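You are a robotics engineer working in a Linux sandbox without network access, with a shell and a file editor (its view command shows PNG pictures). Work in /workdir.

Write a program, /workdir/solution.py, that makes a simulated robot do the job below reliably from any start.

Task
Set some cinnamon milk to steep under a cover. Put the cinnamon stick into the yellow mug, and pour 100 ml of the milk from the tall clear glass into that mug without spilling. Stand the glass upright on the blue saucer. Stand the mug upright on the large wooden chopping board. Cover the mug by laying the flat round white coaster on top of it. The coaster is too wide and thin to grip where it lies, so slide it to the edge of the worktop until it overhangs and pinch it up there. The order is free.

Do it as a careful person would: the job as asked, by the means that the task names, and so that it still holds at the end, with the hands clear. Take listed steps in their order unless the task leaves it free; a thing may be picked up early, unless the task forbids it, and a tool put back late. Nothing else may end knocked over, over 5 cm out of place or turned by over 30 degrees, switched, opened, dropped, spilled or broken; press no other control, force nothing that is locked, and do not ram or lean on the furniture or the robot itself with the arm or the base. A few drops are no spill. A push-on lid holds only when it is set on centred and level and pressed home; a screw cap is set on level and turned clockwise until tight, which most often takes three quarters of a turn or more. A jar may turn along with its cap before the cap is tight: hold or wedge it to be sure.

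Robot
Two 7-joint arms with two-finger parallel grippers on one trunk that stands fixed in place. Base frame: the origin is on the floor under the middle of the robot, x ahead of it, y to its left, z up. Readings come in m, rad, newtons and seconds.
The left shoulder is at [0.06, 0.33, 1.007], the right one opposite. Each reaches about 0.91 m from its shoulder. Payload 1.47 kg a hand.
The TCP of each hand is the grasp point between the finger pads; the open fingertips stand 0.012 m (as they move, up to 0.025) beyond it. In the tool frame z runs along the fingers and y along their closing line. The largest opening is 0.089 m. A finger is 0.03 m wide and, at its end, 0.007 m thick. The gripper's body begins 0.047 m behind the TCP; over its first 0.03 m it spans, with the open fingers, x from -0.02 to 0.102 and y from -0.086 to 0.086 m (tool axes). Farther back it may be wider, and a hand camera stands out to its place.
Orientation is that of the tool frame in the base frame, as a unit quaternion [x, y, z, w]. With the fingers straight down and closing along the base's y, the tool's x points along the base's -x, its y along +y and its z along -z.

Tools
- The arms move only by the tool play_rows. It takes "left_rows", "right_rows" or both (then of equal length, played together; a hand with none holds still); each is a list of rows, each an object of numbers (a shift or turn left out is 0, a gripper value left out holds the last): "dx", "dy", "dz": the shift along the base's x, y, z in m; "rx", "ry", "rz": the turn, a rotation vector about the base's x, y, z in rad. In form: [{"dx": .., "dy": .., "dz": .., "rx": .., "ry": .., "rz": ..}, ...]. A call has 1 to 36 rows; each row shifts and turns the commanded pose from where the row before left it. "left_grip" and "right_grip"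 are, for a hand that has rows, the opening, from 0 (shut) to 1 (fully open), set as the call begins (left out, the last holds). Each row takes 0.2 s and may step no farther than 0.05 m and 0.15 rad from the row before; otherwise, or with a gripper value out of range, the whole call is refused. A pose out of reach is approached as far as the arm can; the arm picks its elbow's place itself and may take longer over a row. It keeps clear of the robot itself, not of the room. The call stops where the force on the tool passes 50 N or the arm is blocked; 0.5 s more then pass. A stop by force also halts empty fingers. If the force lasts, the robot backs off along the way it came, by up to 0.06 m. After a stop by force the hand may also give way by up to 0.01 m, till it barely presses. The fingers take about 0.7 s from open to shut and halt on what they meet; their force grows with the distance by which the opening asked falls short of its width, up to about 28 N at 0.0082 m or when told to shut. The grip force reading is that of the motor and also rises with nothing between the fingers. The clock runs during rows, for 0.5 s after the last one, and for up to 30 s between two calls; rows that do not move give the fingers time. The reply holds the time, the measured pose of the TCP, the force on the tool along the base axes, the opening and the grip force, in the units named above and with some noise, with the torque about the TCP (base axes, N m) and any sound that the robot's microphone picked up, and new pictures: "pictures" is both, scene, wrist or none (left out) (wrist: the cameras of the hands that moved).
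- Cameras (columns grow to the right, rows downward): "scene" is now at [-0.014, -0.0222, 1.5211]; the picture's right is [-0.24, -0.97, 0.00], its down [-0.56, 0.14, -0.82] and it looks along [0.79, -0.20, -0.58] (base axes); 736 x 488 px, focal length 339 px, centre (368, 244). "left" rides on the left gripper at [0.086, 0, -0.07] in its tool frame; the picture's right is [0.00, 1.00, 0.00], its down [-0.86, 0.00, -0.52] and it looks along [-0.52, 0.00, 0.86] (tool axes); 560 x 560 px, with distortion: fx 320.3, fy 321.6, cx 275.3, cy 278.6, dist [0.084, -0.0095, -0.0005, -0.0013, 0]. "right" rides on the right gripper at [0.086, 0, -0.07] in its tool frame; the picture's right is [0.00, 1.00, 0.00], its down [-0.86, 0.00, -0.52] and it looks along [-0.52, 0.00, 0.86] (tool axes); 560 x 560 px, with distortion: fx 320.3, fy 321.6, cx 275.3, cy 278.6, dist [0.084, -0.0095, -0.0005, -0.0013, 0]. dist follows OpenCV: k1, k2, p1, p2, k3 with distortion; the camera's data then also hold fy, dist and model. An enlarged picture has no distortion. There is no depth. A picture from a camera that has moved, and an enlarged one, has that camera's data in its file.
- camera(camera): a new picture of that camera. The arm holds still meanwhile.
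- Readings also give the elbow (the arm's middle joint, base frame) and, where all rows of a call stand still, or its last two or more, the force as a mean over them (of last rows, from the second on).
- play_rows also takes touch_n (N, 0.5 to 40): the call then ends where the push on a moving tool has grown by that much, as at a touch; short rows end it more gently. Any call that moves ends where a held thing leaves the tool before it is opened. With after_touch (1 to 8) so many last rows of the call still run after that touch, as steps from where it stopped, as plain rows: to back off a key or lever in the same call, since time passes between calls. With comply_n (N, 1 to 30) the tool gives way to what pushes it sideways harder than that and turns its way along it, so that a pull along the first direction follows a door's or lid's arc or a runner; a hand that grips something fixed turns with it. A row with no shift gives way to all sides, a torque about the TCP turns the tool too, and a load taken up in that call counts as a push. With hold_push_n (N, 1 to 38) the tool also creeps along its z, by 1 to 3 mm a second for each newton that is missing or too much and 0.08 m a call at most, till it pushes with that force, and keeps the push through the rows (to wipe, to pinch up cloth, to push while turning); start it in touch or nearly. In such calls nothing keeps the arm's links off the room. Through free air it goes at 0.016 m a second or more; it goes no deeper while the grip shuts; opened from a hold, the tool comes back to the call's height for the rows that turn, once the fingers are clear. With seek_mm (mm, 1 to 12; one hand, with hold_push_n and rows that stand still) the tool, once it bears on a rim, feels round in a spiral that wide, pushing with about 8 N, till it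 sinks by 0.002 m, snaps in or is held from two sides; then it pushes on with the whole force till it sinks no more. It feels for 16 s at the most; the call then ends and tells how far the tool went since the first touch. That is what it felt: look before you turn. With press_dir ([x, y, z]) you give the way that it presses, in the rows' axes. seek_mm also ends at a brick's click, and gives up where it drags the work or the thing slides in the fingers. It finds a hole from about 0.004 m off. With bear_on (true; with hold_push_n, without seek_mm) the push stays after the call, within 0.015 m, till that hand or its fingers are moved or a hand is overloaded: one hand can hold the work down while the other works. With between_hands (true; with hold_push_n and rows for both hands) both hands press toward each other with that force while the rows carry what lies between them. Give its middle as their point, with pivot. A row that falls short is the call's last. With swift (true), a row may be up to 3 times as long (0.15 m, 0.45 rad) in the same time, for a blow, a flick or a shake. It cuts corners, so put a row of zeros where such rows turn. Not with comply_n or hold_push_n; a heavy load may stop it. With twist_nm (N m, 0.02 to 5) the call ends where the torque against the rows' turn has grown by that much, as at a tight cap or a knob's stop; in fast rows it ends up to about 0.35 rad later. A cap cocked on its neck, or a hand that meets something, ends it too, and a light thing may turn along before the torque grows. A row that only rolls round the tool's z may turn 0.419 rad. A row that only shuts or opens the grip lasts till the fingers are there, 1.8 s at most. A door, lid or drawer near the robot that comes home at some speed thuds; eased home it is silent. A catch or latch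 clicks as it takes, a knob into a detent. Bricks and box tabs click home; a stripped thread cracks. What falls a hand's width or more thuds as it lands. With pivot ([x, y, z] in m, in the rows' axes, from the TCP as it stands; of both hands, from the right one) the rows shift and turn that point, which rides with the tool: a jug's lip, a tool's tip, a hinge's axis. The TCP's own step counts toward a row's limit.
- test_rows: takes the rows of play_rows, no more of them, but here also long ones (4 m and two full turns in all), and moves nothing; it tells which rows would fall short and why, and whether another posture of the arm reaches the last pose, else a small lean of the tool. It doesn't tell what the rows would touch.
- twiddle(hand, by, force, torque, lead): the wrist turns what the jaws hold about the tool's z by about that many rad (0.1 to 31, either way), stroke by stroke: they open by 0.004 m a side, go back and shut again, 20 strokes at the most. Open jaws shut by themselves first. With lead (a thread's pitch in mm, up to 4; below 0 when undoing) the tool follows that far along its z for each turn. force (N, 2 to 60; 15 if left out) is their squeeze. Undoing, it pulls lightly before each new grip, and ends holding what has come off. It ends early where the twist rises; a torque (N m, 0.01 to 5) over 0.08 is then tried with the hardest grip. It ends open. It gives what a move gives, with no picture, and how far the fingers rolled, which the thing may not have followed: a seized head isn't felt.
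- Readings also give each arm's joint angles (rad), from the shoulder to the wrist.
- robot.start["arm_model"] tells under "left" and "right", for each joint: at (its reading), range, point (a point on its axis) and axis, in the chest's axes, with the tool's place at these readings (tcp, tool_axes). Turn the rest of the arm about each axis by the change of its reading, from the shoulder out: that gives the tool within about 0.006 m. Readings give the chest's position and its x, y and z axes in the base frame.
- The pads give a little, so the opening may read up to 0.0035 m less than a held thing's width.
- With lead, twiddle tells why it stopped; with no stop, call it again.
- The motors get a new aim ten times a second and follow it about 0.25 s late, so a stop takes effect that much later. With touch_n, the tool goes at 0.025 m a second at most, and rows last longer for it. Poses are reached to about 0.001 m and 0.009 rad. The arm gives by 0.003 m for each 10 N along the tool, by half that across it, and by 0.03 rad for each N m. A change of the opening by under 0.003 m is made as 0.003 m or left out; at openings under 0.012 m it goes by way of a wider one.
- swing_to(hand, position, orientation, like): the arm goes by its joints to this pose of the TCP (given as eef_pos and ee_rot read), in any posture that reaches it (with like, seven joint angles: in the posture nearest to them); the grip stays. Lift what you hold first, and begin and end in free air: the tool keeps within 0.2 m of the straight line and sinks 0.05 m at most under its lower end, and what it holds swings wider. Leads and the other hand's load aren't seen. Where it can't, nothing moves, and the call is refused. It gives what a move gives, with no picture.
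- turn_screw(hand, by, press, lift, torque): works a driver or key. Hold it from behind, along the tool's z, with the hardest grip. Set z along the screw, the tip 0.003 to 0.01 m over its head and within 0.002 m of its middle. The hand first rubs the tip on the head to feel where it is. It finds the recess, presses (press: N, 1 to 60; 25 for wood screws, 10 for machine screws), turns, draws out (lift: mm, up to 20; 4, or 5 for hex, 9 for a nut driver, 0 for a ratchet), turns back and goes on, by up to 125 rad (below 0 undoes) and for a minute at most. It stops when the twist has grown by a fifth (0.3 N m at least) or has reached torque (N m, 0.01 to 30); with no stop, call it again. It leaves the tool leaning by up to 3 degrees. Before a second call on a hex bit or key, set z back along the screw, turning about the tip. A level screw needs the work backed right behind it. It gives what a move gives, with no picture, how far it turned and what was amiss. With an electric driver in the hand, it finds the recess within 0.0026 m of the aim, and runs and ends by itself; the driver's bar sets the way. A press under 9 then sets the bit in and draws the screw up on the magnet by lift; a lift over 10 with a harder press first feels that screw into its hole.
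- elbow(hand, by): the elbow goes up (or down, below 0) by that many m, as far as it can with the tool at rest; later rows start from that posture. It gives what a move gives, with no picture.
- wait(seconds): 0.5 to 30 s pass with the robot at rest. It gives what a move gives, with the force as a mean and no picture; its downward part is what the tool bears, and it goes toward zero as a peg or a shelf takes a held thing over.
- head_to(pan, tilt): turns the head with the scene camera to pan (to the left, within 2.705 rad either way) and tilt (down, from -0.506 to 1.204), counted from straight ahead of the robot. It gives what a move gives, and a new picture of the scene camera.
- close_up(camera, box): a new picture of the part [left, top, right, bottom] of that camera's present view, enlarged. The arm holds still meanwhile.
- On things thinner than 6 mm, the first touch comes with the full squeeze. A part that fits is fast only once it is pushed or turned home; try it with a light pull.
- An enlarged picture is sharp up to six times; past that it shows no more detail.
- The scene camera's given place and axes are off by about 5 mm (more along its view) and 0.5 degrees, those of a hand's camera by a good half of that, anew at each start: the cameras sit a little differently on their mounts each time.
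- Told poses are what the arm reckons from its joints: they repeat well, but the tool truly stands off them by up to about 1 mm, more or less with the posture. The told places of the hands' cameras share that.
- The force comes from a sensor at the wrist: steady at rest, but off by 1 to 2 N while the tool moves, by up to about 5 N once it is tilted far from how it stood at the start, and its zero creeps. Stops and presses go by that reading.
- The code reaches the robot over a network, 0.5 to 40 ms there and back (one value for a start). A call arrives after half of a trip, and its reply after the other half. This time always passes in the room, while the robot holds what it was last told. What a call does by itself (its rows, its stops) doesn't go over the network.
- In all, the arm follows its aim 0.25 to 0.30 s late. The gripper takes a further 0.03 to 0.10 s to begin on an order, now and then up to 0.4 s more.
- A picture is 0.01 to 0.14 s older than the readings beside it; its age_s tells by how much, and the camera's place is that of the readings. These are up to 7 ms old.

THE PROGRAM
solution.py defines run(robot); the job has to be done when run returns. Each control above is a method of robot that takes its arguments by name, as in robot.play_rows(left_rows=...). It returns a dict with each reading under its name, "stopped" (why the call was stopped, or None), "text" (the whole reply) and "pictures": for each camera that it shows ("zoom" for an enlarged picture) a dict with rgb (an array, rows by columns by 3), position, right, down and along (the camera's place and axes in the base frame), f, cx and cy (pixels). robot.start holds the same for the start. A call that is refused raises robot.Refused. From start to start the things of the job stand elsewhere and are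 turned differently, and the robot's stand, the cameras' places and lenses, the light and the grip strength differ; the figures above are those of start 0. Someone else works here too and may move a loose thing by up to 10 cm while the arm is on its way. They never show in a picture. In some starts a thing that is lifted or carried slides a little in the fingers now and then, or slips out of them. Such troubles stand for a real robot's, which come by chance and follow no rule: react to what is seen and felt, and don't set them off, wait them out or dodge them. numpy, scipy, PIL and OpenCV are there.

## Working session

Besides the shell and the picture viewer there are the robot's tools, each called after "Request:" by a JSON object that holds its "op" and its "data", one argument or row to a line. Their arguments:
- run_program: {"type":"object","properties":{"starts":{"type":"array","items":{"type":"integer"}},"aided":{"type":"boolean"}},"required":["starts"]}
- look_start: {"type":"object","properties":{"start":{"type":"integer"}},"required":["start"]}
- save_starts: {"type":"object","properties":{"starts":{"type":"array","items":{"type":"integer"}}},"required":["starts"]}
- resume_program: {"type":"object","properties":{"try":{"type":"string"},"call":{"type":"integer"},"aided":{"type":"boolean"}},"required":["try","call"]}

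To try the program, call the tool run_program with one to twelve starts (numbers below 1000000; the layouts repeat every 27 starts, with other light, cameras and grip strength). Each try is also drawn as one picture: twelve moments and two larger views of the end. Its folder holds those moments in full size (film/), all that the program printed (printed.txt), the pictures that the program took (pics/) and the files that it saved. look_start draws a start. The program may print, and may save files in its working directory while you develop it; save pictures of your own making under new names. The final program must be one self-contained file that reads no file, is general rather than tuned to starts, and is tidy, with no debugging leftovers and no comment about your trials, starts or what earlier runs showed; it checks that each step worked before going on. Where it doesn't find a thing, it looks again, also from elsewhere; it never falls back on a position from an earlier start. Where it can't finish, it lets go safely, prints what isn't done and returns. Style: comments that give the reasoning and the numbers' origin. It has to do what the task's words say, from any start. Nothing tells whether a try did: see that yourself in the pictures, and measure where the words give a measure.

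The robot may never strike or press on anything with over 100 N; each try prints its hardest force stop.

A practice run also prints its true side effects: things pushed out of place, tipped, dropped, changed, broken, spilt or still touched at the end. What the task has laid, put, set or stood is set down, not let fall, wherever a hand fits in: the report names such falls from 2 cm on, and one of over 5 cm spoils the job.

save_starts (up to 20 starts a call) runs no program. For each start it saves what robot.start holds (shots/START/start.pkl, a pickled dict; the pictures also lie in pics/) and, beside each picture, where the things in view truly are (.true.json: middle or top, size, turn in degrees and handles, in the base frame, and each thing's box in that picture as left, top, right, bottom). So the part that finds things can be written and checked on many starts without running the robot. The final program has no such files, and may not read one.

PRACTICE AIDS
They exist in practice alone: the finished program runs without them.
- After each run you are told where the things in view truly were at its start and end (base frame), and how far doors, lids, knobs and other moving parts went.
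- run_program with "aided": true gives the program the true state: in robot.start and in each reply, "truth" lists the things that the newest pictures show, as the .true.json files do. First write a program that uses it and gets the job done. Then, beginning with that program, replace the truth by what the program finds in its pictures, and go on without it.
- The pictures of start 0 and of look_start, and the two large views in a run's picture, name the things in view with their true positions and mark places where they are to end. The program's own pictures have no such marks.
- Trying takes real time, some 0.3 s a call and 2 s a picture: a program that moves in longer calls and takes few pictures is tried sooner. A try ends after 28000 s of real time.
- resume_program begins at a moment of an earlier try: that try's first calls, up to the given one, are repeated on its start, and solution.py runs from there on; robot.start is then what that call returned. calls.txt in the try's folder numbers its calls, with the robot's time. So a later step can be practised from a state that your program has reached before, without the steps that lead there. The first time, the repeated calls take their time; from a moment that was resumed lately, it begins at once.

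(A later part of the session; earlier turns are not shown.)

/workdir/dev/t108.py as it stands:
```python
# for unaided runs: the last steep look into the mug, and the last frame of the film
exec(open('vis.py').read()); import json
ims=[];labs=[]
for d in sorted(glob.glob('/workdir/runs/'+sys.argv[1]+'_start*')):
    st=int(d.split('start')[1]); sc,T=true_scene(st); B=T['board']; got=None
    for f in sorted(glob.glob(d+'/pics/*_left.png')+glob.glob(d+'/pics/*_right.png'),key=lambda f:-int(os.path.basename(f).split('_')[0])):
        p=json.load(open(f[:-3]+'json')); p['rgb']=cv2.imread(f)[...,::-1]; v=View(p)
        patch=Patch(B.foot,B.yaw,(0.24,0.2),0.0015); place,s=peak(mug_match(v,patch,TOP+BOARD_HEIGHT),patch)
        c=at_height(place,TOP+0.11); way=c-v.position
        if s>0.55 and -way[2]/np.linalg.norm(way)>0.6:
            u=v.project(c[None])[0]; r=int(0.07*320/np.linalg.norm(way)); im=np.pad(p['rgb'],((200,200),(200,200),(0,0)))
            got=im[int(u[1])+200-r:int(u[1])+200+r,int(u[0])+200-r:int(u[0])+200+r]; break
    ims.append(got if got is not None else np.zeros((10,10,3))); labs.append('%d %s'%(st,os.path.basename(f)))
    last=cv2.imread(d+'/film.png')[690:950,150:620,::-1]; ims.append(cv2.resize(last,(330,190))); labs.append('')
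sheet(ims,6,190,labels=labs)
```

Request:
{"op": "run_program", "data": {
  "starts": [1060,1061,1062,1063,1064,1065,1066,1067,1068,1069,1070,1071]
}}

```text
start 1060: the program ran to its end; ended at 561 s after 251 calls; force stops 0; side effects: none; picture: runs/059_start1060/film.png
truly, at the start (base frame, m): cinnamon stick middle [0.503, 0.344, 0.915], turned -55.0 degrees; yellow mug middle [0.779, 0.2, 0.956], turned 0.0 degrees; tall glass middle [0.737, 0.464, 0.98], turned 88.0 degrees; saucer middle [0.58, 0.502, 0.919], turned 3.0 degrees; large chopping board top [0.715, -0.085, 0.928], turned 0.0 degrees; coaster middle [0.554, 0.184, 0.913], turned 144.0 degrees
truly, at the end (base frame, m): yellow mug middle [0.633, -0.043, 0.974], turned -19.0 degrees; tall glass middle [0.58, 0.498, 0.986], turned -44.0 degrees; saucer middle [0.58, 0.502, 0.919], turned 3.0 degrees; coaster middle [0.615, -0.038, 1.024], turned 131.0 degrees
truly, parts that move: island top drawer slides from 0 (shut) to 430 (open) mm: 0 at the start, 0 to 0 on the way, 0 at the end; island cupboard door turns from 0 (shut) to 105 (open) degrees: 0 at the start, 0 to 0 on the way, 0 at the end
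Done: 98 ml of milk steep under the coaster.

start 1061: the program ran to its end; ended at 410 s after 190 calls; force stops 0; side effects: none; picture: runs/059_start1061/film.png
truly, at the start (base frame, m): cinnamon stick middle [0.689, 0.166, 0.915], turned 107.0 degrees; yellow mug middle [0.713, 0.329, 0.956], turned 87.0 degrees; tall glass middle [0.709, 0.621, 0.98], turned -25.0 degrees; saucer middle [0.547, 0.577, 0.919], turned 136.0 degrees; large chopping board top [0.715, -0.085, 0.928], turned 0.0 degrees; coaster middle [0.582, 0.248, 0.913], turned -96.0 degrees
truly, at the end (base frame, m): yellow mug middle [0.612, -0.017, 0.974], turned 87.0 degrees; tall glass middle [0.549, 0.578, 0.986], turned -64.0 degrees; saucer middle [0.547, 0.577, 0.919], turned 136.0 degrees; coaster middle [0.609, -0.034, 1.024], turned -111.0 degrees
truly, parts that move: island top drawer slides from 0 (shut) to 430 (open) mm: 0 at the start, 0 to 0 on the way, 0 at the end; island cupboard door turns from 0 (shut) to 105 (open) degrees: 0 at the start, 0 to 0 on the way, 0 at the end
Done: 98 ml of milk steep under the coaster.

start 1062: the program ran to its end; ended at 348 s after 165 calls; force stops 0; side effects: none; picture: runs/059_start1062/film.png
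truly, at the start (base frame, m): cinnamon stick middle [0.654, 0.327, 0.915], turned 146.0 degrees; yellow mug middle [0.779, 0.2, 0.956], turned 0.0 degrees; tall glass middle [0.63, 0.449, 0.98], turned 127.0 degrees; saucer middle [0.672, 0.613, 0.919], turned -152.0 degrees; large chopping board top [0.715, -0.085, 0.928], turned 0.0 degrees; coaster middle [0.559, 0.194, 0.913], turned 148.0 degrees
truly, at the end (base frame, m): yellow mug middle [0.635, -0.037, 0.974], turned -18.0 degrees; tall glass middle [0.675, 0.609, 0.986], turned 130.0 degrees; saucer middle [0.672, 0.613, 0.919], turned -152.0 degrees; coaster middle [0.615, -0.03, 1.024], turned 134.0 degrees
truly, parts that move: island top drawer slides from 0 (shut) to 430 (open) mm: 0 at the start, 0 to 0 on the way, 0 at the end; island cupboard door turns from 0 (shut) to 105 (open) degrees: 0 at the start, 0 to 0 on the way, 0 at the end
Done: 99 ml of milk steep under the coaster.

start 1063: the program ran to its end; ended at 453 s after 226 calls; force stops 0; side effects: none; picture: runs/059_start1063/film.png
truly, at the start (base frame, m): cinnamon stick middle [0.635, 0.372, 0.915], turned 96.0 degrees; yellow mug middle [0.763, 0.338, 0.956], turned 45.0 degrees; tall glass middle [0.559, 0.665, 0.98], turned -82.0 degrees; saucer middle [0.323, 0.462, 0.919], turned -65.0 degrees; large chopping board top [0.919, 0.092, 0.928], turned 45.0 degrees; coaster middle [0.614, 0.185, 0.913], turned 49.0 degrees
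truly, at the end (base frame, m): yellow mug middle [0.836, 0.065, 0.974], turned 21.0 degrees; tall glass middle [0.321, 0.46, 0.986], turned -145.0 degrees; saucer middle [0.323, 0.462, 0.919], turned -65.0 degrees; large chopping board top [0.919, 0.092, 0.928], turned 45.0 degrees; coaster middle [0.82, 0.059, 1.024], turned 14.0 degrees
truly, parts that move: island top drawer slides from 0 (shut) to 430 (open) mm: 0 at the start, 0 to 0 on the way, 0 at the end; island cupboard door turns from 0 (shut) to 105 (open) degrees: 0 at the start, 0 to 0 on the way, 0 at the end
Trouble: the jaws shut to 0.000 m, which is not the stick.
Done: 96 ml of milk steep under the coaster.

start 1064: the program ran to its end; ended at 345 s after 163 calls; force stops 0; side effects: none; picture: runs/059_start1064/film.png
truly, at the start (base frame, m): cinnamon stick middle [0.586, 0.539, 0.915], turned -116.0 degrees; yellow mug middle [0.779, 0.2, 0.956], turned 0.0 degrees; tall glass middle [0.686, 0.559, 0.98], turned 54.0 degrees; saucer middle [0.531, 0.359, 0.919], turned -2.0 degrees; large chopping board top [0.715, -0.085, 0.928], turned 0.0 degrees; coaster middle [0.631, 0.193, 0.913], turned 82.0 degrees
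truly, at the end (base frame, m): yellow mug middle [0.633, -0.037, 0.974], turned -13.0 degrees; tall glass middle [0.533, 0.362, 0.986], turned -1.0 degrees; saucer middle [0.531, 0.359, 0.919], turned -2.0 degrees; coaster middle [0.612, -0.032, 1.024], turned 68.0 degrees
truly, parts that move: island top drawer slides from 0 (shut) to 430 (open) mm: 0 at the start, 0 to 0 on the way, 0 at the end; island cupboard door turns from 0 (shut) to 105 (open) degrees: 0 at the start, 0 to 0 on the way, 0 at the end
Done: 100 ml of milk steep under the coaster.

start 1065: the program ran to its end; ended at 852 s after 370 calls; force stops 0; side effects: none; picture: runs/059_start1065/film.png
truly, at the start (base frame, m): cinnamon stick middle [0.521, 0.458, 0.915], turned 104.0 degrees; yellow mug middle [0.763, 0.338, 0.956], turned 45.0 degrees; tall glass middle [0.465, 0.608, 0.98], turned 101.0 degrees; saucer middle [0.327, 0.476, 0.919], turned -159.0 degrees; large chopping board top [0.919, 0.092, 0.928], turned 45.0 degrees; coaster middle [0.639, 0.168, 0.913], turned 33.0 degrees
truly, at the end (base frame, m): cinnamon stick middle [0.824, 0.044, 0.974], turned -116.0 degrees; yellow mug middle [0.826, 0.073, 0.974], turned 45.0 degrees; tall glass middle [0.325, 0.476, 0.986], turned 68.0 degrees; saucer middle [0.328, 0.476, 0.919], turned -159.0 degrees; coaster middle [0.811, 0.058, 1.024], turned -15.0 degrees
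truly, parts that move: island top drawer slides from 0 (shut) to 430 (open) mm: 0 at the start, 0 to 0 on the way, 0 at the end; island cupboard door turns from 0 (shut) to 105 (open) degrees: 0 at the start, 0 to 0 on the way, 0 at the end
Done: 96 ml of milk steep under the coaster.

start 1066: the program ran to its end; ended at 368 s after 176 calls; force stops 0; side effects: none; picture: runs/059_start1066/film.png
truly, at the start (base frame, m): cinnamon stick middle [0.681, 0.236, 0.915], turned -73.0 degrees; yellow mug middle [0.779, 0.2, 0.956], turned 0.0 degrees; tall glass middle [0.715, 0.612, 0.98], turned -10.0 degrees; saucer middle [0.536, 0.549, 0.919], turned -63.0 degrees; large chopping board top [0.715, -0.085, 0.928], turned 0.0 degrees; coaster middle [0.56, 0.182, 0.913], turned -74.0 degrees
truly, at the end (base frame, m): yellow mug middle [0.634, -0.041, 0.974], turned -18.0 degrees; tall glass middle [0.535, 0.547, 0.986], turned -77.0 degrees; saucer middle [0.536, 0.549, 0.919], turned -63.0 degrees; large chopping board top [0.715, -0.085, 0.928], turned 0.0 degrees; coaster middle [0.615, -0.037, 1.024], turned -86.0 degrees
truly, parts that move: island top drawer slides from 0 (shut) to 430 (open) mm: 0 at the start, 0 to 0 on the way, 0 at the end; island cupboard door turns from 0 (shut) to 105 (open) degrees: 0 at the start, 0 to 0 on the way, 0 at the end
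Done: 102 ml of milk steep under the coaster.

start 1067: the program ran to its end; ended at 382 s after 185 calls; force stops 0; side effects: none; picture: runs/059_start1067/film.png
truly, at the start (base frame, m): cinnamon stick middle [0.551, 0.562, 0.915], turned -6.0 degrees; yellow mug middle [0.779, 0.25, 0.956], turned 0.0 degrees; tall glass middle [0.709, 0.491, 0.98], turned -23.0 degrees; saucer middle [0.601, 0.683, 0.919], turned 17.0 degrees; large chopping board top [0.715, -0.035, 0.928], turned 0.0 degrees; coaster middle [0.62, 0.255, 0.913], turned 164.0 degrees
truly, at the end (base frame, m): yellow mug middle [0.632, 0.012, 0.974], turned -32.0 degrees; tall glass middle [0.601, 0.686, 0.986], turned -25.0 degrees; saucer middle [0.601, 0.683, 0.919], turned 18.0 degrees; coaster middle [0.615, 0.022, 1.024], turned 148.0 degrees
truly, parts that move: island top drawer slides from 0 (shut) to 430 (open) mm: 0 at the start, 0 to 0 on the way, 0 at the end; island cupboard door turns from 0 (shut) to 105 (open) degrees: 0 at the start, 0 to 0 on the way, 0 at the end
Done: 100 ml of milk steep under the coaster.

start 1068: the program ran to its end; ended at 413 s after 195 calls; force stops 0; side effects: none; picture: runs/059_start1068/film.png
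truly, at the start (base frame, m): cinnamon stick middle [0.737, 0.481, 0.915], turned -139.0 degrees; yellow mug middle [0.724, 0.273, 0.956], turned 73.0 degrees; tall glass middle [0.66, 0.592, 0.98], turned -92.0 degrees; saucer middle [0.576, 0.442, 0.919], turned 69.0 degrees; large chopping board top [0.715, -0.035, 0.928], turned 0.0 degrees; coaster middle [0.53, 0.237, 0.913], turned -79.0 degrees
truly, at the end (base frame, m): yellow mug middle [0.631, 0.022, 0.974], turned 19.0 degrees; tall glass middle [0.579, 0.446, 0.986], turned -168.0 degrees; saucer middle [0.576, 0.442, 0.919], turned 69.0 degrees; coaster middle [0.612, 0.017, 1.024], turned -96.0 degrees
truly, parts that move: island top drawer slides from 0 (shut) to 430 (open) mm: 0 at the start, 0 to 0 on the way, 0 at the end; island cupboard door turns from 0 (shut) to 105 (open) degrees: 0 at the start, 0 to 0 on the way, 0 at the end
Trouble: the right arm has no clear way on from where it is.
Done: 101 ml of milk steep under the coaster.

start 1069: the program ran to its end; ended at 467 s after 222 calls; force stops 0; side effects: none; picture: runs/059_start1069/film.png
truly, at the start (base frame, m): cinnamon stick middle [0.736, 0.354, 0.915], turned 6.0 degrees; yellow mug middle [0.779, 0.25, 0.956], turned 0.0 degrees; tall glass middle [0.596, 0.473, 0.98], turned 102.0 degrees; saucer middle [0.676, 0.643, 0.919], turned -163.0 degrees; large chopping board top [0.715, -0.035, 0.928], turned 0.0 degrees; coaster middle [0.539, 0.23, 0.913], turned 15.0 degrees
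truly, at the end (base frame, m): yellow mug middle [0.628, 0.008, 0.974], turned -48.0 degrees; tall glass middle [0.674, 0.642, 0.986], turned 80.0 degrees; saucer middle [0.676, 0.643, 0.919], turned -163.0 degrees; coaster middle [0.613, 0.021, 1.024], turned -18.0 degrees
truly, parts that move: island top drawer slides from 0 (shut) to 430 (open) mm: 0 at the start, 0 to 0 on the way, 0 at the end; island cupboard door turns from 0 (shut) to 105 (open) degrees: 0 at the start, 0 to 0 on the way, 0 at the end
Done: 103 ml of milk steep under the coaster.

start 1070: the program ran to its end; ended at 1004 s after 470 calls; force stops 0; side effects: none; picture: runs/059_start1070/film.png
truly, at the start (base frame, m): cinnamon stick middle [0.55, 0.416, 0.915], turned 147.0 degrees; yellow mug middle [0.763, 0.338, 0.956], turned 45.0 degrees; tall glass middle [0.521, 0.665, 0.98], turned 120.0 degrees; saucer middle [0.39, 0.377, 0.919], turned -46.0 degrees; large chopping board top [0.919, 0.092, 0.928], turned 45.0 degrees; coaster middle [0.596, 0.21, 0.913], turned -73.0 degrees
truly, at the end (base frame, m): yellow mug middle [0.831, 0.064, 0.974], turned 1.0 degrees; tall glass middle [0.387, 0.376, 0.986], turned 89.0 degrees; saucer middle [0.39, 0.377, 0.919], turned -45.0 degrees; coaster middle [0.811, 0.065, 1.024], turned -102.0 degrees
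truly, parts that move: island top drawer slides from 0 (shut) to 430 (open) mm: 0 at the start, 0 to 0 on the way, 0 at the end; island cupboard door turns from 0 (shut) to 105 (open) degrees: 0 at the start, 0 to 0 on the way, 0 at the end
Trouble: the glass has slid in the fingers.
Trouble: the glass has slid in the fingers.
Done: 99 ml of milk steep under the coaster.

start 1071: the program ran to its end; ended at 461 s after 213 calls; force stops 0; side effects: none; picture: runs/059_start1071/film.png
truly, at the start (base frame, m): cinnamon stick middle [0.724, -0.02, 0.915], turned -152.0 degrees; yellow mug middle [0.73, -0.331, 0.956], turned -81.0 degrees; tall glass middle [0.713, -0.16, 0.98], turned 20.0 degrees; saucer middle [0.56, -0.009, 0.919], turned 117.0 degrees; large chopping board top [0.715, -0.585, 0.928], turned 0.0 degrees; coaster middle [0.582, -0.274, 0.913], turned 6.0 degrees
truly, at the end (base frame, m): yellow mug middle [0.649, -0.604, 0.974], turned -115.0 degrees; tall glass middle [0.561, -0.01, 0.986], turned -8.0 degrees; saucer middle [0.56, -0.009, 0.919], turned 117.0 degrees; large chopping board top [0.715, -0.585, 0.928], turned 0.0 degrees; coaster middle [0.656, -0.585, 1.024], turned -16.0 degrees
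truly, parts that move: island top drawer slides from 0 (shut) to 430 (open) mm: 0 at the start, 0 to 0 on the way, 0 at the end
Done: 97 ml of milk steep under the coaster.
```

```bash
cd /workdir/runs; for d in 059_*; do n=$(awk '$4=="wait"{ if ($2-p>3.5) c++ } {p=$2} END{print c+0}' $d/calls.txt); echo "$d pours $n $(grep -o 'Done: [0-9]*' $d/printed.txt | cut -c7-)"; done; cd ../dev; OMP_NUM_THREADS=1 python t108.py 059
```

```text
059_start1060 pours 3 98
059_start1061 pours 1 98
059_start1062 pours 1 99
059_start1063 pours 1 96
059_start1064 pours 1 100
059_start1065 pours 5 96
059_start1066 pours 1 102
059_start1067 pours 1 100
059_start1068 pours 1 101
059_start1069 pours 2 103
059_start1070 pours 5 99
059_start1071 pours 2 97
```

View /workdir/v/a.png

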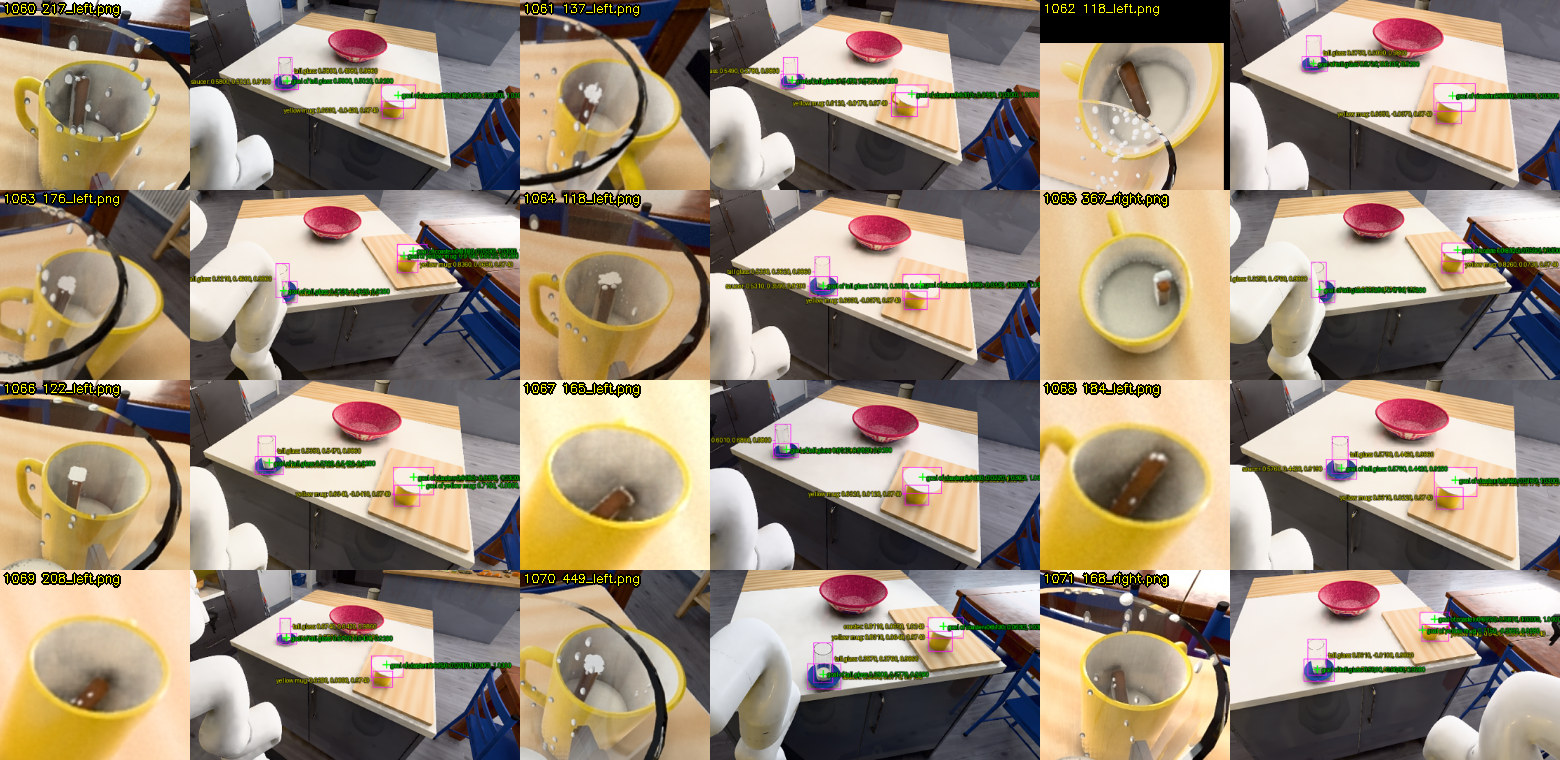

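```bash
cd /workdir; cmp solution.py dev/solution_059_final.py && echo same; wc -l solution.py src/*.py; grep -n "owed" src/*.py
```

```text
same
  2435 solution.py
    50 src/a_head.py
   114 src/b_geometry.py
   232 src/c_plan.py
   535 src/d_moves.py
   121 src/e1_view.py
   253 src/e2_find.py
   179 src/e3_fit.py
   278 src/e4_eyes.py
   104 src/f_body.py
   588 src/g_job.py
  4889 total
src/d_moves.py:95:    def owed(self):
src/d_moves.py:101:        return self.filled is not None and (self.owed() < 5 or self.milk < 10)
src/e4_eyes.py:42:        """Take a camera's colour cast out of its views, going by the one that showed most worktop yet."""
src/e4_eyes.py:265:        """Measure the milk in the glass that stands before a hand. Returns whether it showed."""
src/g_job.py:304:        keep = max(scene.milk - scene.owed() + 3.0, 0.0)
src/g_job.py:579:            print(f"Done: {DOSE - self.scene.owed():.0f} ml of milk steep under the coaster.")
```

```bash
cd /workdir; cat src/g_job.py
```

```text
# ---------------------------------------------------------------------------------------------
# The job
# ---------------------------------------------------------------------------------------------

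# What a hand holds, with the choices that have been made for it.
Held = namedtuple("Held", "name hand choice")

UNDONE = {"mug": "the mug is not on the board", "milk": "the milk is not poured",
          "glass": "the glass is not on the saucer", "stick": "the stick is not in the mug",
          "coaster": "the mug is not covered"}


class Job:
    def __init__(self, robot):
        self.body = Body(robot)
        self.eyes = Eyes(self.body)
        self.scene = self.eyes.scene
        self.moves = Moves(self.scene, self.body.arms)
        self.busy = set(HANDS)      # the arms that are not parked
        self.held = None
        self.tried = []             # the orientations in which the present step has been begun
        self.stick_let_go = False   # whether the stick has been let go inside the mug

    # ----- getting about -----

    def planner(self, hand, leeway=0.0, **further):
        arms, other = self.body.arms, HANDS[1 - HANDS.index(hand)]
        resting = robot_obstacles(arms, hand, parked(arms[other], other, self.scene))
        return Planner(hand, arms[hand], {**self.scene.obstacles(), **resting, **further}, leeway)

    def plans(self, stages, breadth, hands=HANDS):
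        """Plans for a whole step, by either arm from any posture, best first."""
        return sorted((plan for hand in hands for plan in
                       self.planner(hand).search(stages, self.body.joints(hand), {}, True, breadth)),
                      key=lambda plan: plan.cost)

    def onward(self, hand, stages, choice):
        """The legs and choices of the next stage, such that the later ones can follow from it."""
        # A fresh look may put a thing a few millimetres nearer to the hand than it was planned for.
        joints = self.body.joints(hand)
        for breadth, leeway in ((20, 0.0), (120, 0.0), (120, 0.005)):
            plans = self.planner(hand, leeway).search(stages, joints, choice, False, breadth)
            if plans:
                return plans[0].stages[0]
        raise Trouble(f"the {hand} arm has no clear way on from where it is")

    def way_to(self, hand, joints):
        """Postures through which an arm can swing clear to the given one, or None."""
        start, plain = self.body.joints(hand), self.planner(hand)
        # Things may be moved unseen, so a way higher than the tallest of them comes first.
        high = self.planner(hand, unseen=self.scene.slab(0.0, 2.0, TOP + GLASS_HEIGHT))
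        ends_high = high.clearance(np.array([start, joints]), OPEN).min() > 0
        return ends_high and high.swing_way(start, joints) or plain.swing_way(start, joints)

    def park(self, hands=HANDS):
        for hand in hands:
            if hand in self.busy:
                way = self.way_to(hand, parked(self.body.arms[hand], hand, self.scene))
                if not way:
                    raise Trouble(f"the {hand} arm has no clear way back")
                for posture in way:
                    self.body.swing(hand, posture)
                self.busy.discard(hand)

    def begin(self, stages, hands=HANDS):
        """Swing the best-placed arm to where a step begins, with the other one parked."""
        for breadth in (30, 150):
            for plan in self.plans(stages, breadth, hands):
                way = self.way_to(plan.hand, plan.first)
                if way:
                    self.park([hand for hand in HANDS if hand != plan.hand])
                    self.busy.add(plan.hand)
                    self.body.grip(plan.hand, plan.stages[0][0][0].width)
                    for posture in way:
                        self.body.swing(plan.hand, posture)
                    trace("begin", plan.hand, plan.cost, plan.first, len(way))
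                    return plan.hand
        raise NoWay("neither arm has a clear way")

    # ----- looking about -----

    def look_out(self, point, wanted=(), hands=HANDS):
        """Look down at a point with a hand's camera. Returns the names of the things that show."""
        try:
            return self.eyes.look_round(self.begin([partial(self.moves.look_out, point)], hands), wanted)
        except NoWay:
            return set()

    def survey(self):
        """Find everything afresh: with the head, then from close above, then along the whole worktop."""
        scene = self.scene
        self.park()
        glimpsed = self.eyes.survey()
        wanted = set(FINDERS) - ({"stick"} if scene.spiced else set())
        # Over the open worktop each hand's camera also gets a clear sight of its own fingers.
        for hand in HANDS:
            for depth in (0.28, 0.36):
                if not self.eyes.calibrated(hand):
                    wanted -= self.look_out(scene.spot(scene.middle, depth), wanted, [hand])
        for name in FINDERS:
            if name in wanted and name in scene.things:
                wanted -= self.look_out(scene.things[name].foot, wanted)
        for aside in (0.15, -0.15, 0.42, -0.42):
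            for depth in (0.12, 0.32):
                if wanted:
                    wanted -= self.look_out(scene.spot(scene.middle + aside, depth), wanted)
        scene.missing = wanted - glimpsed - ({"mug"} if scene.covered() else set())
        # A stick that was let go in the mug and lies nowhere else is hidden by the mug's wall.
        if "stick" in scene.missing and self.stick_let_go:
            scene.spice()

    def find(self, hand, name):
        """Look at a thing that has to be there. Returns by how much its place has changed."""
        change = self.eyes.look_at(hand, name)
        if change is None:
            raise Trouble(f"the {name} is not where it was")
        return change

    def moved(self, hand, name):
        """Whether what the held thing is brought to has moved; the hand may well hide it."""
        return (self.eyes.look_at(hand, name, (self.held.name, self.held.choice["grip"])) or 0.0) > 0.02

    # ----- taking hold -----

    def reach(self, name, stages):
        """Do a step's first stage, which ends just before a thing, and see that it is still there."""
        stages = [partial(self.moves.afresh, list(self.tried), stages[0])] + stages[1:]
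        hand = self.begin(stages)
        self.tried.append(self.body.pose(hand)[1])
        self.eyes.look_round(hand)
        for _ in range(3):
            legs, choice = self.onward(hand, stages, {})
            self.body.move(hand, legs)
            if self.find(hand, name) < 0.02:
                return hand, choice
        raise Trouble(f"the {name} does not stay where it is seen")

    def close_on(self, hand, name, choice):
        # The full squeeze comes 0.0082 under a thing's width. Asking for no less than that keeps
        # the jaws from shoving the thing about, should it slip from between them.
        found = self.body.grip(hand, WIDTHS[name] - 0.011)
        trace("grip", name, found, self.body.readings[hand + "_finger_force"])
        if abs(found - WIDTHS[name] + 0.001) > 0.0045:
            raise Trouble(f"the jaws shut to {found:.3f} m, which is not the {name}")
        self.held = Held(name, hand, choice)
        self.body.trail = [self.body.shifted(hand, 0)]

    def still_held(self):
        name, hand, _ = self.held
        if abs(self.body.width(hand) - WIDTHS[name] + 0.001) > 0.0045:
            self.held = None
            raise Trouble(f"the {name} has slipped out of the fingers")

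    def let_go(self, hand, opening):
        self.body.grip(hand, opening)
        self.held = None

    # ----- the mug and the glass -----

    def regard(self, hand, name, choice):
        """See how the held vessel sits in the fingers now."""
        self.still_held()
        seen = self.eyes.seat(hand, name, choice["grip"])
        grip, (place, frame) = seen or choice["grip"], self.body.pose(hand)
        choice = {**choice, "grip": grip, "seen": bool(seen), "foot": place + frame @ grip.foot,
                  "azimuth": bearing(frame @ grip.frame[:, 0])}
        self.held = Held(name, hand, choice)
        return choice

    def secure(self, hand, name, choice, limits=(0.016, 7 * DEG)):
        """As regard, but a vessel that has slid or turned far is not taken any further."""
        choice = self.regard(hand, name, choice)
        if not choice["seen"] or any(slip(choice["first grip"], choice["grip"]) > limits):
            raise Trouble(f"the {name} has slid in the fingers")
        return choice

    def unshifted(self, hand, name, choice):
        """For pouring, any slide is too much: the glass may also have turned by more than can be seen."""
        return self.secure(hand, name, choice, (0.003, 1 * DEG))

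    def gauge(self, hand):
        """Measure the milk in the glass before the hand, from higher up if need be."""
        for _ in range(3):
            if self.eyes.gauge(hand):
                return True
            self.body.move(hand, [self.body.shifted(hand, UP * 0.02)])
        return False

    def pick_vessel(self, name, later):
        take = partial(self.moves.take_vessel, name)
        hand, choice = self.reach(name, [partial(self.moves.reach_vessel, name), take] + later)
        if name == "glass" and not self.gauge(hand) and self.scene.milk is None:
            raise Trouble("the milk's surface does not show")
        (before, around), choice = self.onward(hand, [take] + later, choice)
        self.body.move(hand, [before])
        if self.body.feel(hand, [around], 6.0):
            raise Trouble(f"the fingers met something on their way round the {name}")
        self.body.move(hand, [around])
        self.close_on(hand, name, choice)
        upright, choice = choice["grip"].frame, self.regard(hand, name, choice)
        choice["first grip"] = choice["grip"]._replace(frame=upright)
        self.body.move(hand, [self.body.shifted(hand, UP * 0.02)], CAREFUL)
        return hand, self.secure(hand, name, choice)

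    def up_to_saucer(self, hand, legs, grip):
        """The legs as far as to where a carried vessel comes next to the saucer, or None if it does not."""
        saucer, last = self.scene.things.get("saucer"), self.body.shifted(hand, 0)

        def gap(leg):
            return flat(leg.place + leg.frame @ grip.foot - saucer.foot) - SAUCER_RADIUS - MUG_RADIUS

        if saucer and gap(last) > 0.025:
            for done, (start, end) in enumerate(zip([last] + legs, legs)):
                shift, spin = end.place - start.place, turn_between(start.frame, end.frame)
                for share in np.linspace(0, 1, 100):
                    part = end._replace(place=start.place + share * shift,
                                        frame=turn(share * spin) @ start.frame)
                    if gap(part) < 0.01:
                        return legs[:done] + [part]
        return None

    def convey(self, hand, name, stages, choice, check):
        """Carry a vessel through a stage, all but its last leg, and check it on the way.

        A vessel that slips lands and drags, which changes the force by about its weight, 3 N. One
        that only slides lower would push the light saucer along unfelt, so it is checked before that.
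        """
        for _ in range(7):
            legs, planned = self.onward(hand, stages, choice)
            partway = self.up_to_saucer(hand, legs[:-1], choice["grip"])
            jolted = self.body.feel(hand, partway or legs[:-1], 2.8)
            trace("convey", name, jolted, self.body.readings["time_s"], self.body.readings[hand + "_force"], self.body.readings[hand + "_finger_force"])
            if not jolted and not partway:
                return check(hand, name, planned), planned["foot"]
            self.body.call("wait", seconds=1.0)
            choice = check(hand, name, choice)
        raise Trouble(f"the {name} keeps meeting something")

    def stand(self, hand, name, spot, choice):
        """Lower the held vessel onto a spot and leave it there."""
        axes = turn(UP * choice["azimuth"])
        over, under = (carrying(choice["grip"], spot + UP * rise, axes, 0) for rise in (0.012, -0.012))
        self.body.feel(hand, [over], 2.8)
        if not self.body.feel(hand, [under], 2.5, 0.0015):
            raise Trouble(f"the {name} met nothing to stand on")
        # The ground is met within 0.003 of the reckoned height; the saucer's rim is 0.013 over its well.
        if self.body.pose(hand)[0][2] > over.place[2] - 0.005:
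            self.body.move(hand, [self.body.shifted(hand, UP * 0.01)], CAREFUL)
            raise Trouble(f"the {name} met something on its way down")
        trace("stood", name, self.body.pose(hand)[0] - under.place - UP * 0.012, self.body.readings[hand + "_force"])
        self.leave(hand, name, spot, choice)

    def leave(self, hand, name, spot, choice):
        """Let go of a standing vessel, withdraw, and see that it stays."""
        self.eyes.expect(name, Thing(spot, choice["azimuth"] + choice["handle"]))
        self.let_go(hand, OPEN)
        legs, _ = self.onward(hand, [partial(self.moves.leave_vessel, name)],
                              {**choice, "leg": self.body.shifted(hand, 0)})
        self.body.move(hand, legs[:1], CAREFUL)
        self.body.move(hand, [self.body.shifted(hand, UP * 0.04)])
        self.find(hand, name)
        if name == "glass":
            self.gauge(hand)
        self.body.move(hand, legs[1:])

    def put_stages(self, name, spots):
        return [partial(self.moves.put_vessel, name, spots), partial(self.moves.leave_vessel, name)]

    def deliver(self, hand, name, spots, base, choice):
        """Take the held vessel to the best of the spots on a base, which may have been moved meanwhile."""
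        for _ in range(3):
            choice, aim = self.convey(hand, name, self.put_stages(name, spots()), choice, self.secure)
            if not self.moved(hand, base):
                spot = min((spot for spot, _ in spots()), key=lambda spot: flat(spot - aim))
                return self.stand(hand, name, spot, choice)
        raise Trouble(f"the {base} does not stay where it is seen")

    def mug_to_board(self):
        hand, choice = self.pick_vessel("mug", self.put_stages("mug", self.moves.board_spots()))
        self.deliver(hand, "mug", self.moves.board_spots, "board", choice)

    def glass_to_saucer(self):
        hand, choice = self.pick_vessel("glass", self.put_stages("glass", self.moves.saucer_spots()))
        self.deliver(hand, "glass", self.moves.saucer_spots, "saucer", choice)

    # ----- pouring -----

    def tilt(self, hand, choice):
        return np.arccos(min(1.0, (self.body.pose(hand)[1] @ choice["grip"].frame)[2, 2]))

    def tip(self, hand, choice, end, knee=MOST_TILT):
        """Turn the glass about its lip: 12 degrees a second, but 3.5 beyond a knee, where milk runs."""
        start = self.tilt(hand, choice)
< truncated lines 294-301 >
... level with its lip."""
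        scene = self.scene
        # What is short can be added, but what is over cannot be taken back: aim 3 ml low.
        keep = max(scene.milk - scene.owed() + 3.0, 0.0)
        knee, end = tilt_that_keeps(scene.milk) - 9 * DEG, tilt_that_keeps(keep)
        try:
            # A last look before any milk runs.
            self.tip(hand, choice, knee, knee)
            self.unshifted(hand, "glass", choice)
            if self.moved(hand, "mug"):
                raise Trouble("the mug is no longer under the glass's lip")
            # A degree is 6 ml and the arm misses by up to half a degree; a short last move makes that up.
            self.tip(hand, choice, end - 1.5 * DEG, knee)
            trace("tilt", (end - 1.5 * DEG) / DEG, self.tilt(hand, choice) / DEG)
            self.tip(hand, choice, end, knee)
            self.body.call("wait", seconds=4.0)
            trace("tilt", end / DEG, self.tilt(hand, choice) / DEG, "keep", keep, "slant", choice["slant"] / DEG)
            scene.milk = keep - UNSEEN
            self.tip(hand, choice, knee, knee)
            self.regard(hand, "glass", choice)
        finally:
            # A glass that has slid is righted as it sits now, or its foot would come down on the board.
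            if self.held:
                self.tip(hand, {**choice, "grip": self.held.choice["grip"]}, 0.0, knee)

    def pour_milk(self):
        """Pour and stand the glass on the saucer. Its gauging there tells whether more has to follow."""
        later = [self.moves.bring_glass, self.moves.tip_glass]
        later += self.put_stages("glass", self.moves.saucer_spots())
        hand, choice = self.pick_vessel("glass", later)
        if not self.scene.poured():
            for _ in range(3):
                choice, _ = self.convey(hand, "glass", later, choice, self.unshifted)
                if not self.moved(hand, "mug"):
                    break
            else:
                raise Trouble("the mug does not stay where it is seen")
            self.pour(hand, choice)
            choice = self.secure(hand, "glass", self.held.choice)
        self.deliver(hand, "glass", self.moves.saucer_spots, "saucer", choice)

    # ----- the stick -----

    def stick_to_mug(self):
        stages = [self.moves.reach_stick, self.moves.take_stick, self.moves.bring_stick,
                  self.moves.put_stick]
        hand, choice = self.reach("stick", stages)
        (over, down, lifted, raised), choice = self.onward(hand, stages[1:], choice)
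        self.body.move(hand, [over, down._replace(place=down.place + UP * 0.008)])
        if not self.body.feel(hand, [down._replace(place=down.place - UP * 0.006)], 3.0, 0.0012):
            raise Trouble("the fingertips did not meet the worktop beside the stick")
        trace("stick touch", self.body.pose(hand)[0] - down.place, self.body.readings[hand + "_force"])
        self.body.move(hand, [self.body.shifted(hand, UP * 0.0015)])
        self.close_on(hand, "stick", choice)
        self.body.move(hand, [lifted, raised])
        for _ in range(3):
            self.still_held()
            legs, choice = self.onward(hand, stages[2:], choice)
            self.body.move(hand, legs)
            self.still_held()
            if not self.moved(hand, "mug"):
                break
        else:
            raise Trouble("the mug does not stay where it is seen")
        (over, inside, out, high), choice = self.onward(hand, stages[3:], choice)
        self.body.move(hand, [over])
        touched = self.body.feel(hand, [inside], 2.5)
        trace("stick in", touched, self.body.pose(hand)[0] - inside.place, self.body.readings[hand + "_force"])
        if touched and self.body.pose(hand)[0][2] > inside.place[2] + 0.025:
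            raise Trouble("the stick met something on its way into the mug")
        self.let_go(hand, STICK_WIDTH + 0.007)
        self.stick_let_go = True
        del self.scene.things["stick"]
        self.body.move(hand, [out], CAREFUL)
        self.eyes.look_round(hand)
        self.body.move(hand, [high])
        if not self.scene.spiced:
            self.look_out(self.scene.things["mug"].foot)
        if not self.scene.spiced:
            raise Trouble("the stick does not show in the mug")

    # ----- the coaster -----

    def cover_stages(self):
        return [self.moves.reach_overhang, self.moves.pinch_coaster, self.moves.bring_coaster,
                self.moves.lay_coaster]

    def overhang_places(self):
        """Places along the edge from which the coaster can be pinched and laid on, with their costs."""
        scene, coaster, places = self.scene, self.scene.things["coaster"], []
        for aside in (0.0, 0.04, -0.04, 0.09, -0.09, 0.15, -0.15):
            along = coaster.foot @ scene.leftward + aside
            scene.things["coaster"] = Thing(scene.spot(along, OVERHANG_DEPTH), 0.0)
            plans = self.plans(self.cover_stages(), 12)
            if plans:
                places.append((along, plans[0].cost + 4 * abs(aside)))
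        scene.things["coaster"] = coaster
        return places

    def overhangs(self):
        """Whether the lower finger has 0.008 of room between the worktop and where it is to pinch."""
        scene = self.scene
        return scene.covered() or scene.depth(scene.things["coaster"].foot) < PINCH_RADIUS - 0.008

    def slide_coaster(self):
        stages = [self.moves.reach_coaster, partial(self.moves.slide_coaster, self.overhang_places())]
        hand, choice = self.reach("coaster", stages)
        (over, down, drawn, off, high), choice = self.onward(hand, stages[1:], choice)
        self.body.move(hand, [over])
        self.body.feel(hand, [down._replace(place=down.place - UP * 0.008)], 3.0, 0.0012)
        # Whatever is met more than half the coaster's thickness lower down is the worktop.
        if self.body.pose(hand)[0][2] < down.place[2] - COASTER_HEIGHT / 2:
            raise Trouble("the fingertips did not meet the coaster")
        trace("press", self.body.pose(hand)[0] - down.place, self.body.readings[hand + "_force"])
        # The rubber tips grip the coaster better than it grips the worktop, at any push.
        slide = self.body.shifted(hand, at_height(drawn.place - down.place, 0.0))
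        stopped = self.body.play(hand, self.body.steps_through(hand, [slide], (0.01, 0.1), True),
                                 hold_push_n=6.0, press_dir=[0, 0, -1])
        trace("drawn", stopped, self.body.pose(hand)[0] - drawn.place, self.body.readings[hand + "_force"])
        if stopped:
            raise Trouble(f"the coaster could not be drawn to the edge: {stopped}")
        self.eyes.expect("coaster", Thing(choice["foot"], 0.0))
        self.body.move(hand, [self.body.shifted(hand, off.place - drawn.place), high])
        self.look_out(choice["foot"] + self.scene.inward * 0.03)

    def cover_mug(self):
        stages = self.cover_stages()
        hand, choice = self.reach("coaster", stages)
        if not self.overhangs():
            raise Trouble("the coaster no longer overhangs")
        (before, around, lifted), choice = self.onward(hand, stages[1:], choice)
        self.body.move(hand, [before])
        if self.body.feel(hand, [around], 3.0, 0.004):
            raise Trouble("the fingers met something on their way round the coaster")
        self.body.move(hand, [around])
        self.close_on(hand, "coaster", choice)
        self.body.move(hand, [lifted], CAREFUL)
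        for _ in range(3):
            self.still_held()
            place, frame = self.body.pose(hand)
            choice = {**choice, "foot": place + frame @ choice["grip"].foot}
            legs, choice = self.onward(hand, stages[2:], choice)
            self.body.move(hand, legs, CAREFUL)
            self.still_held()
            if not self.moved(hand, "mug"):
                break
        else:
            raise Trouble("the mug does not stay where it is seen")
        (over, laid, back, high), choice = self.onward(hand, stages[3:], choice)
        self.body.move(hand, [over], CAREFUL)
        touched = self.body.feel(hand, [laid._replace(place=laid.place - UP * 0.004)], 2.0, 0.0012)
        trace("laid", touched, self.body.pose(hand)[0] - laid.place, self.body.readings[hand + "_force"])
        if not touched:
            raise Trouble("the coaster did not meet the mug's rim")
        self.let_go(hand, 0.025)
        self.eyes.expect("coaster", Thing(self.scene.things["mug"].foot + UP * MUG_HEIGHT, 0.0))
        self.body.move(hand, [back], CAREFUL)
        self.body.move(hand, [high])

    # ----- the whole -----

    def put_down(self, passed_over):
        """Stand a held vessel on one of the nearest free spots; take the stick or the coaster back."""
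        self.still_held()
        name, hand, choice = self.held
        if name in SIDE_GRIPS:
            choice = self.regard(hand, name, choice)
            spots = self.scene.free_spots(name, choice["foot"])
            # One that has slid right down to a free spot is not lifted again by so poor a hold.
            if choice["seen"] and spots and np.linalg.norm(spots[0][0] - choice["foot"]) < 0.004:
                self.leave(hand, name, spots[0][0], choice)
            else:
                stages = self.put_stages(name, spots[passed_over:])
                choice, spot = self.convey(hand, name, stages, choice, self.regard)
                self.stand(hand, name, spot, choice)
        else:
            origin, *trail = self.body.trail
            self.body.move(hand, trail[::-1] + [origin._replace(place=origin.place + UP * 0.015)], CAREFUL)
            self.body.feel(hand, [origin], 2.5, 0.0015)
            self.let_go(hand, PINCH_OPENING)

    def clear_hands(self):
        """Put down what is held, then take the hands back and up, out of whatever they may be round."""
        for attempt in range(4):
            try:
                if self.held and attempt:
                    self.body.move(self.held.hand, [self.body.shifted(self.held.hand, UP * 0.03)], CAREFUL)
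                if self.held:
                    self.put_down(attempt)
            except Exception as trouble:
                print(f"Trouble: {trouble}.")
                trace("TROUBLE", repr(trouble), __import__("traceback").format_exc() if not isinstance(trouble, Trouble) else "")
        if self.held:
            self.body.feel(self.held.hand, [self.body.shifted(self.held.hand, -UP * 0.3)], 3.0, 0.003)
            self.let_go(self.held.hand, OPEN)
        for hand in self.busy:
            place, frame = self.body.pose(hand)
            if place[2] < HIGH - 0.02:
                wide = self.body.width(hand) > 0.05
                self.body.grip(hand, OPEN if wide else max(self.body.width(hand), 0.025))
                # Level fingers may lie under something; steep ones have nothing over them.
                if wide or frame[2, 2] > -0.2:
                    back = place + UP * 0.01 - at_height(frame[:, 2], 0) * STAND_OFF
                else:
                    back = place + UP * 0.05
                legs = [Leg(back, frame, OPEN), self.moves.overhead(hand, back, frame, OPEN)]
                self.body.move(hand, legs, CAREFUL)

    def lacks(self):
        """The parts of the job that do not hold, as far as is known."""
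        scene, things = self.scene, self.scene.things

        def on(upper, lower, reach):
            return scene.knows(upper, lower) and flat(things[upper].foot - things[lower].foot) < reach

        placed = scene.knows("mug", "board") and scene.on_board(things["mug"].foot, MUG_RADIUS + 0.03)
        # The saucer's well and the coaster's brim leave the glass and the mug 0.015 and 0.025 of play.
        holds = {"mug": placed, "milk": scene.poured(), "glass": on("glass", "saucer", 0.014),
                 "stick": scene.spiced, "coaster": on("coaster", "mug", 0.015)}
        return {part for part in holds if not holds[part]}

    def next_steps(self):
        """The steps that may come next, best first; a later one may clear the way for an earlier."""
        scene, lacks = self.scene, self.lacks()
        is_open = scene.knows("mug") and not scene.covered()
        overhangs, filled = scene.knows("coaster") and self.overhangs(), lacks - {"glass"} == {"coaster"}
        can_place = is_open and scene.knows("board")
        # As a last resort, a mug that was pushed aside on the board goes back to where it is handiest.
        astray = can_place and all(flat(spot - scene.things["mug"].foot) > 0.02
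                                   for spot, _ in self.moves.board_spots())
        steps = ((self.mug_to_board, "mug" in lacks and can_place),
                 (self.stick_to_mug, "stick" in lacks and is_open and scene.knows("stick")),
                 (self.pour_milk, "milk" in lacks and is_open and scene.knows("glass", "saucer")),
                 (self.glass_to_saucer, "glass" in lacks and scene.knows("glass", "saucer")),
                 (self.cover_mug, filled and overhangs),
                 (self.slide_coaster, is_open and scene.knows("coaster") and (filled or not overhangs)),
                 (self.mug_to_board, "mug" not in lacks and astray))
        return [step for step, due in steps if due]

    def advance(self):
        """Do the first step for which there is a way. Returns whether there was one."""
        for step in self.next_steps():
            try:
                trace("STEP", step.__name__, self.body.readings["time_s"])
                step()
                self.tried.clear()
                return True
            except NoWay:
                trace("NOWAY")
                continue
        return False

    def work(self):
        """One round: look at everything, then go on from step to step. Returns whether any was done."""
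        self.clear_hands()
        self.survey()
        steps = 0
        while steps < 8 and self.advance():
            steps += 1
        return steps > 0

    def do(self):
        """Work in rounds until a fresh look leaves nothing to do; a trouble only ends its round."""
        for _ in range(16):
            try:
                if not self.work():
                    break
            except Exception as trouble:    # also a fit that breaks down on an odd picture
                print(f"Trouble: {trouble}.")
                trace("TROUBLE", repr(trouble), self.body.readings["time_s"], __import__("traceback").format_exc() if not isinstance(trouble, Trouble) else "")
        try:
            self.clear_hands()
            self.park()
        except Exception as trouble:
            print(f"Trouble: {trouble}.")
        if self.lacks():
            print("Not done: " + "; ".join(UNDONE[part] for part in UNDONE if part in self.lacks()) + ".")
        else:
            print(f"Done: {DOSE - self.scene.owed():.0f} ml of milk steep under the coaster.")


def run(robot):
    try:
        job = Job(robot)
    except Trouble as trouble:
        print(f"Nothing is done: {trouble}.")
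    else:
        job.do()
```

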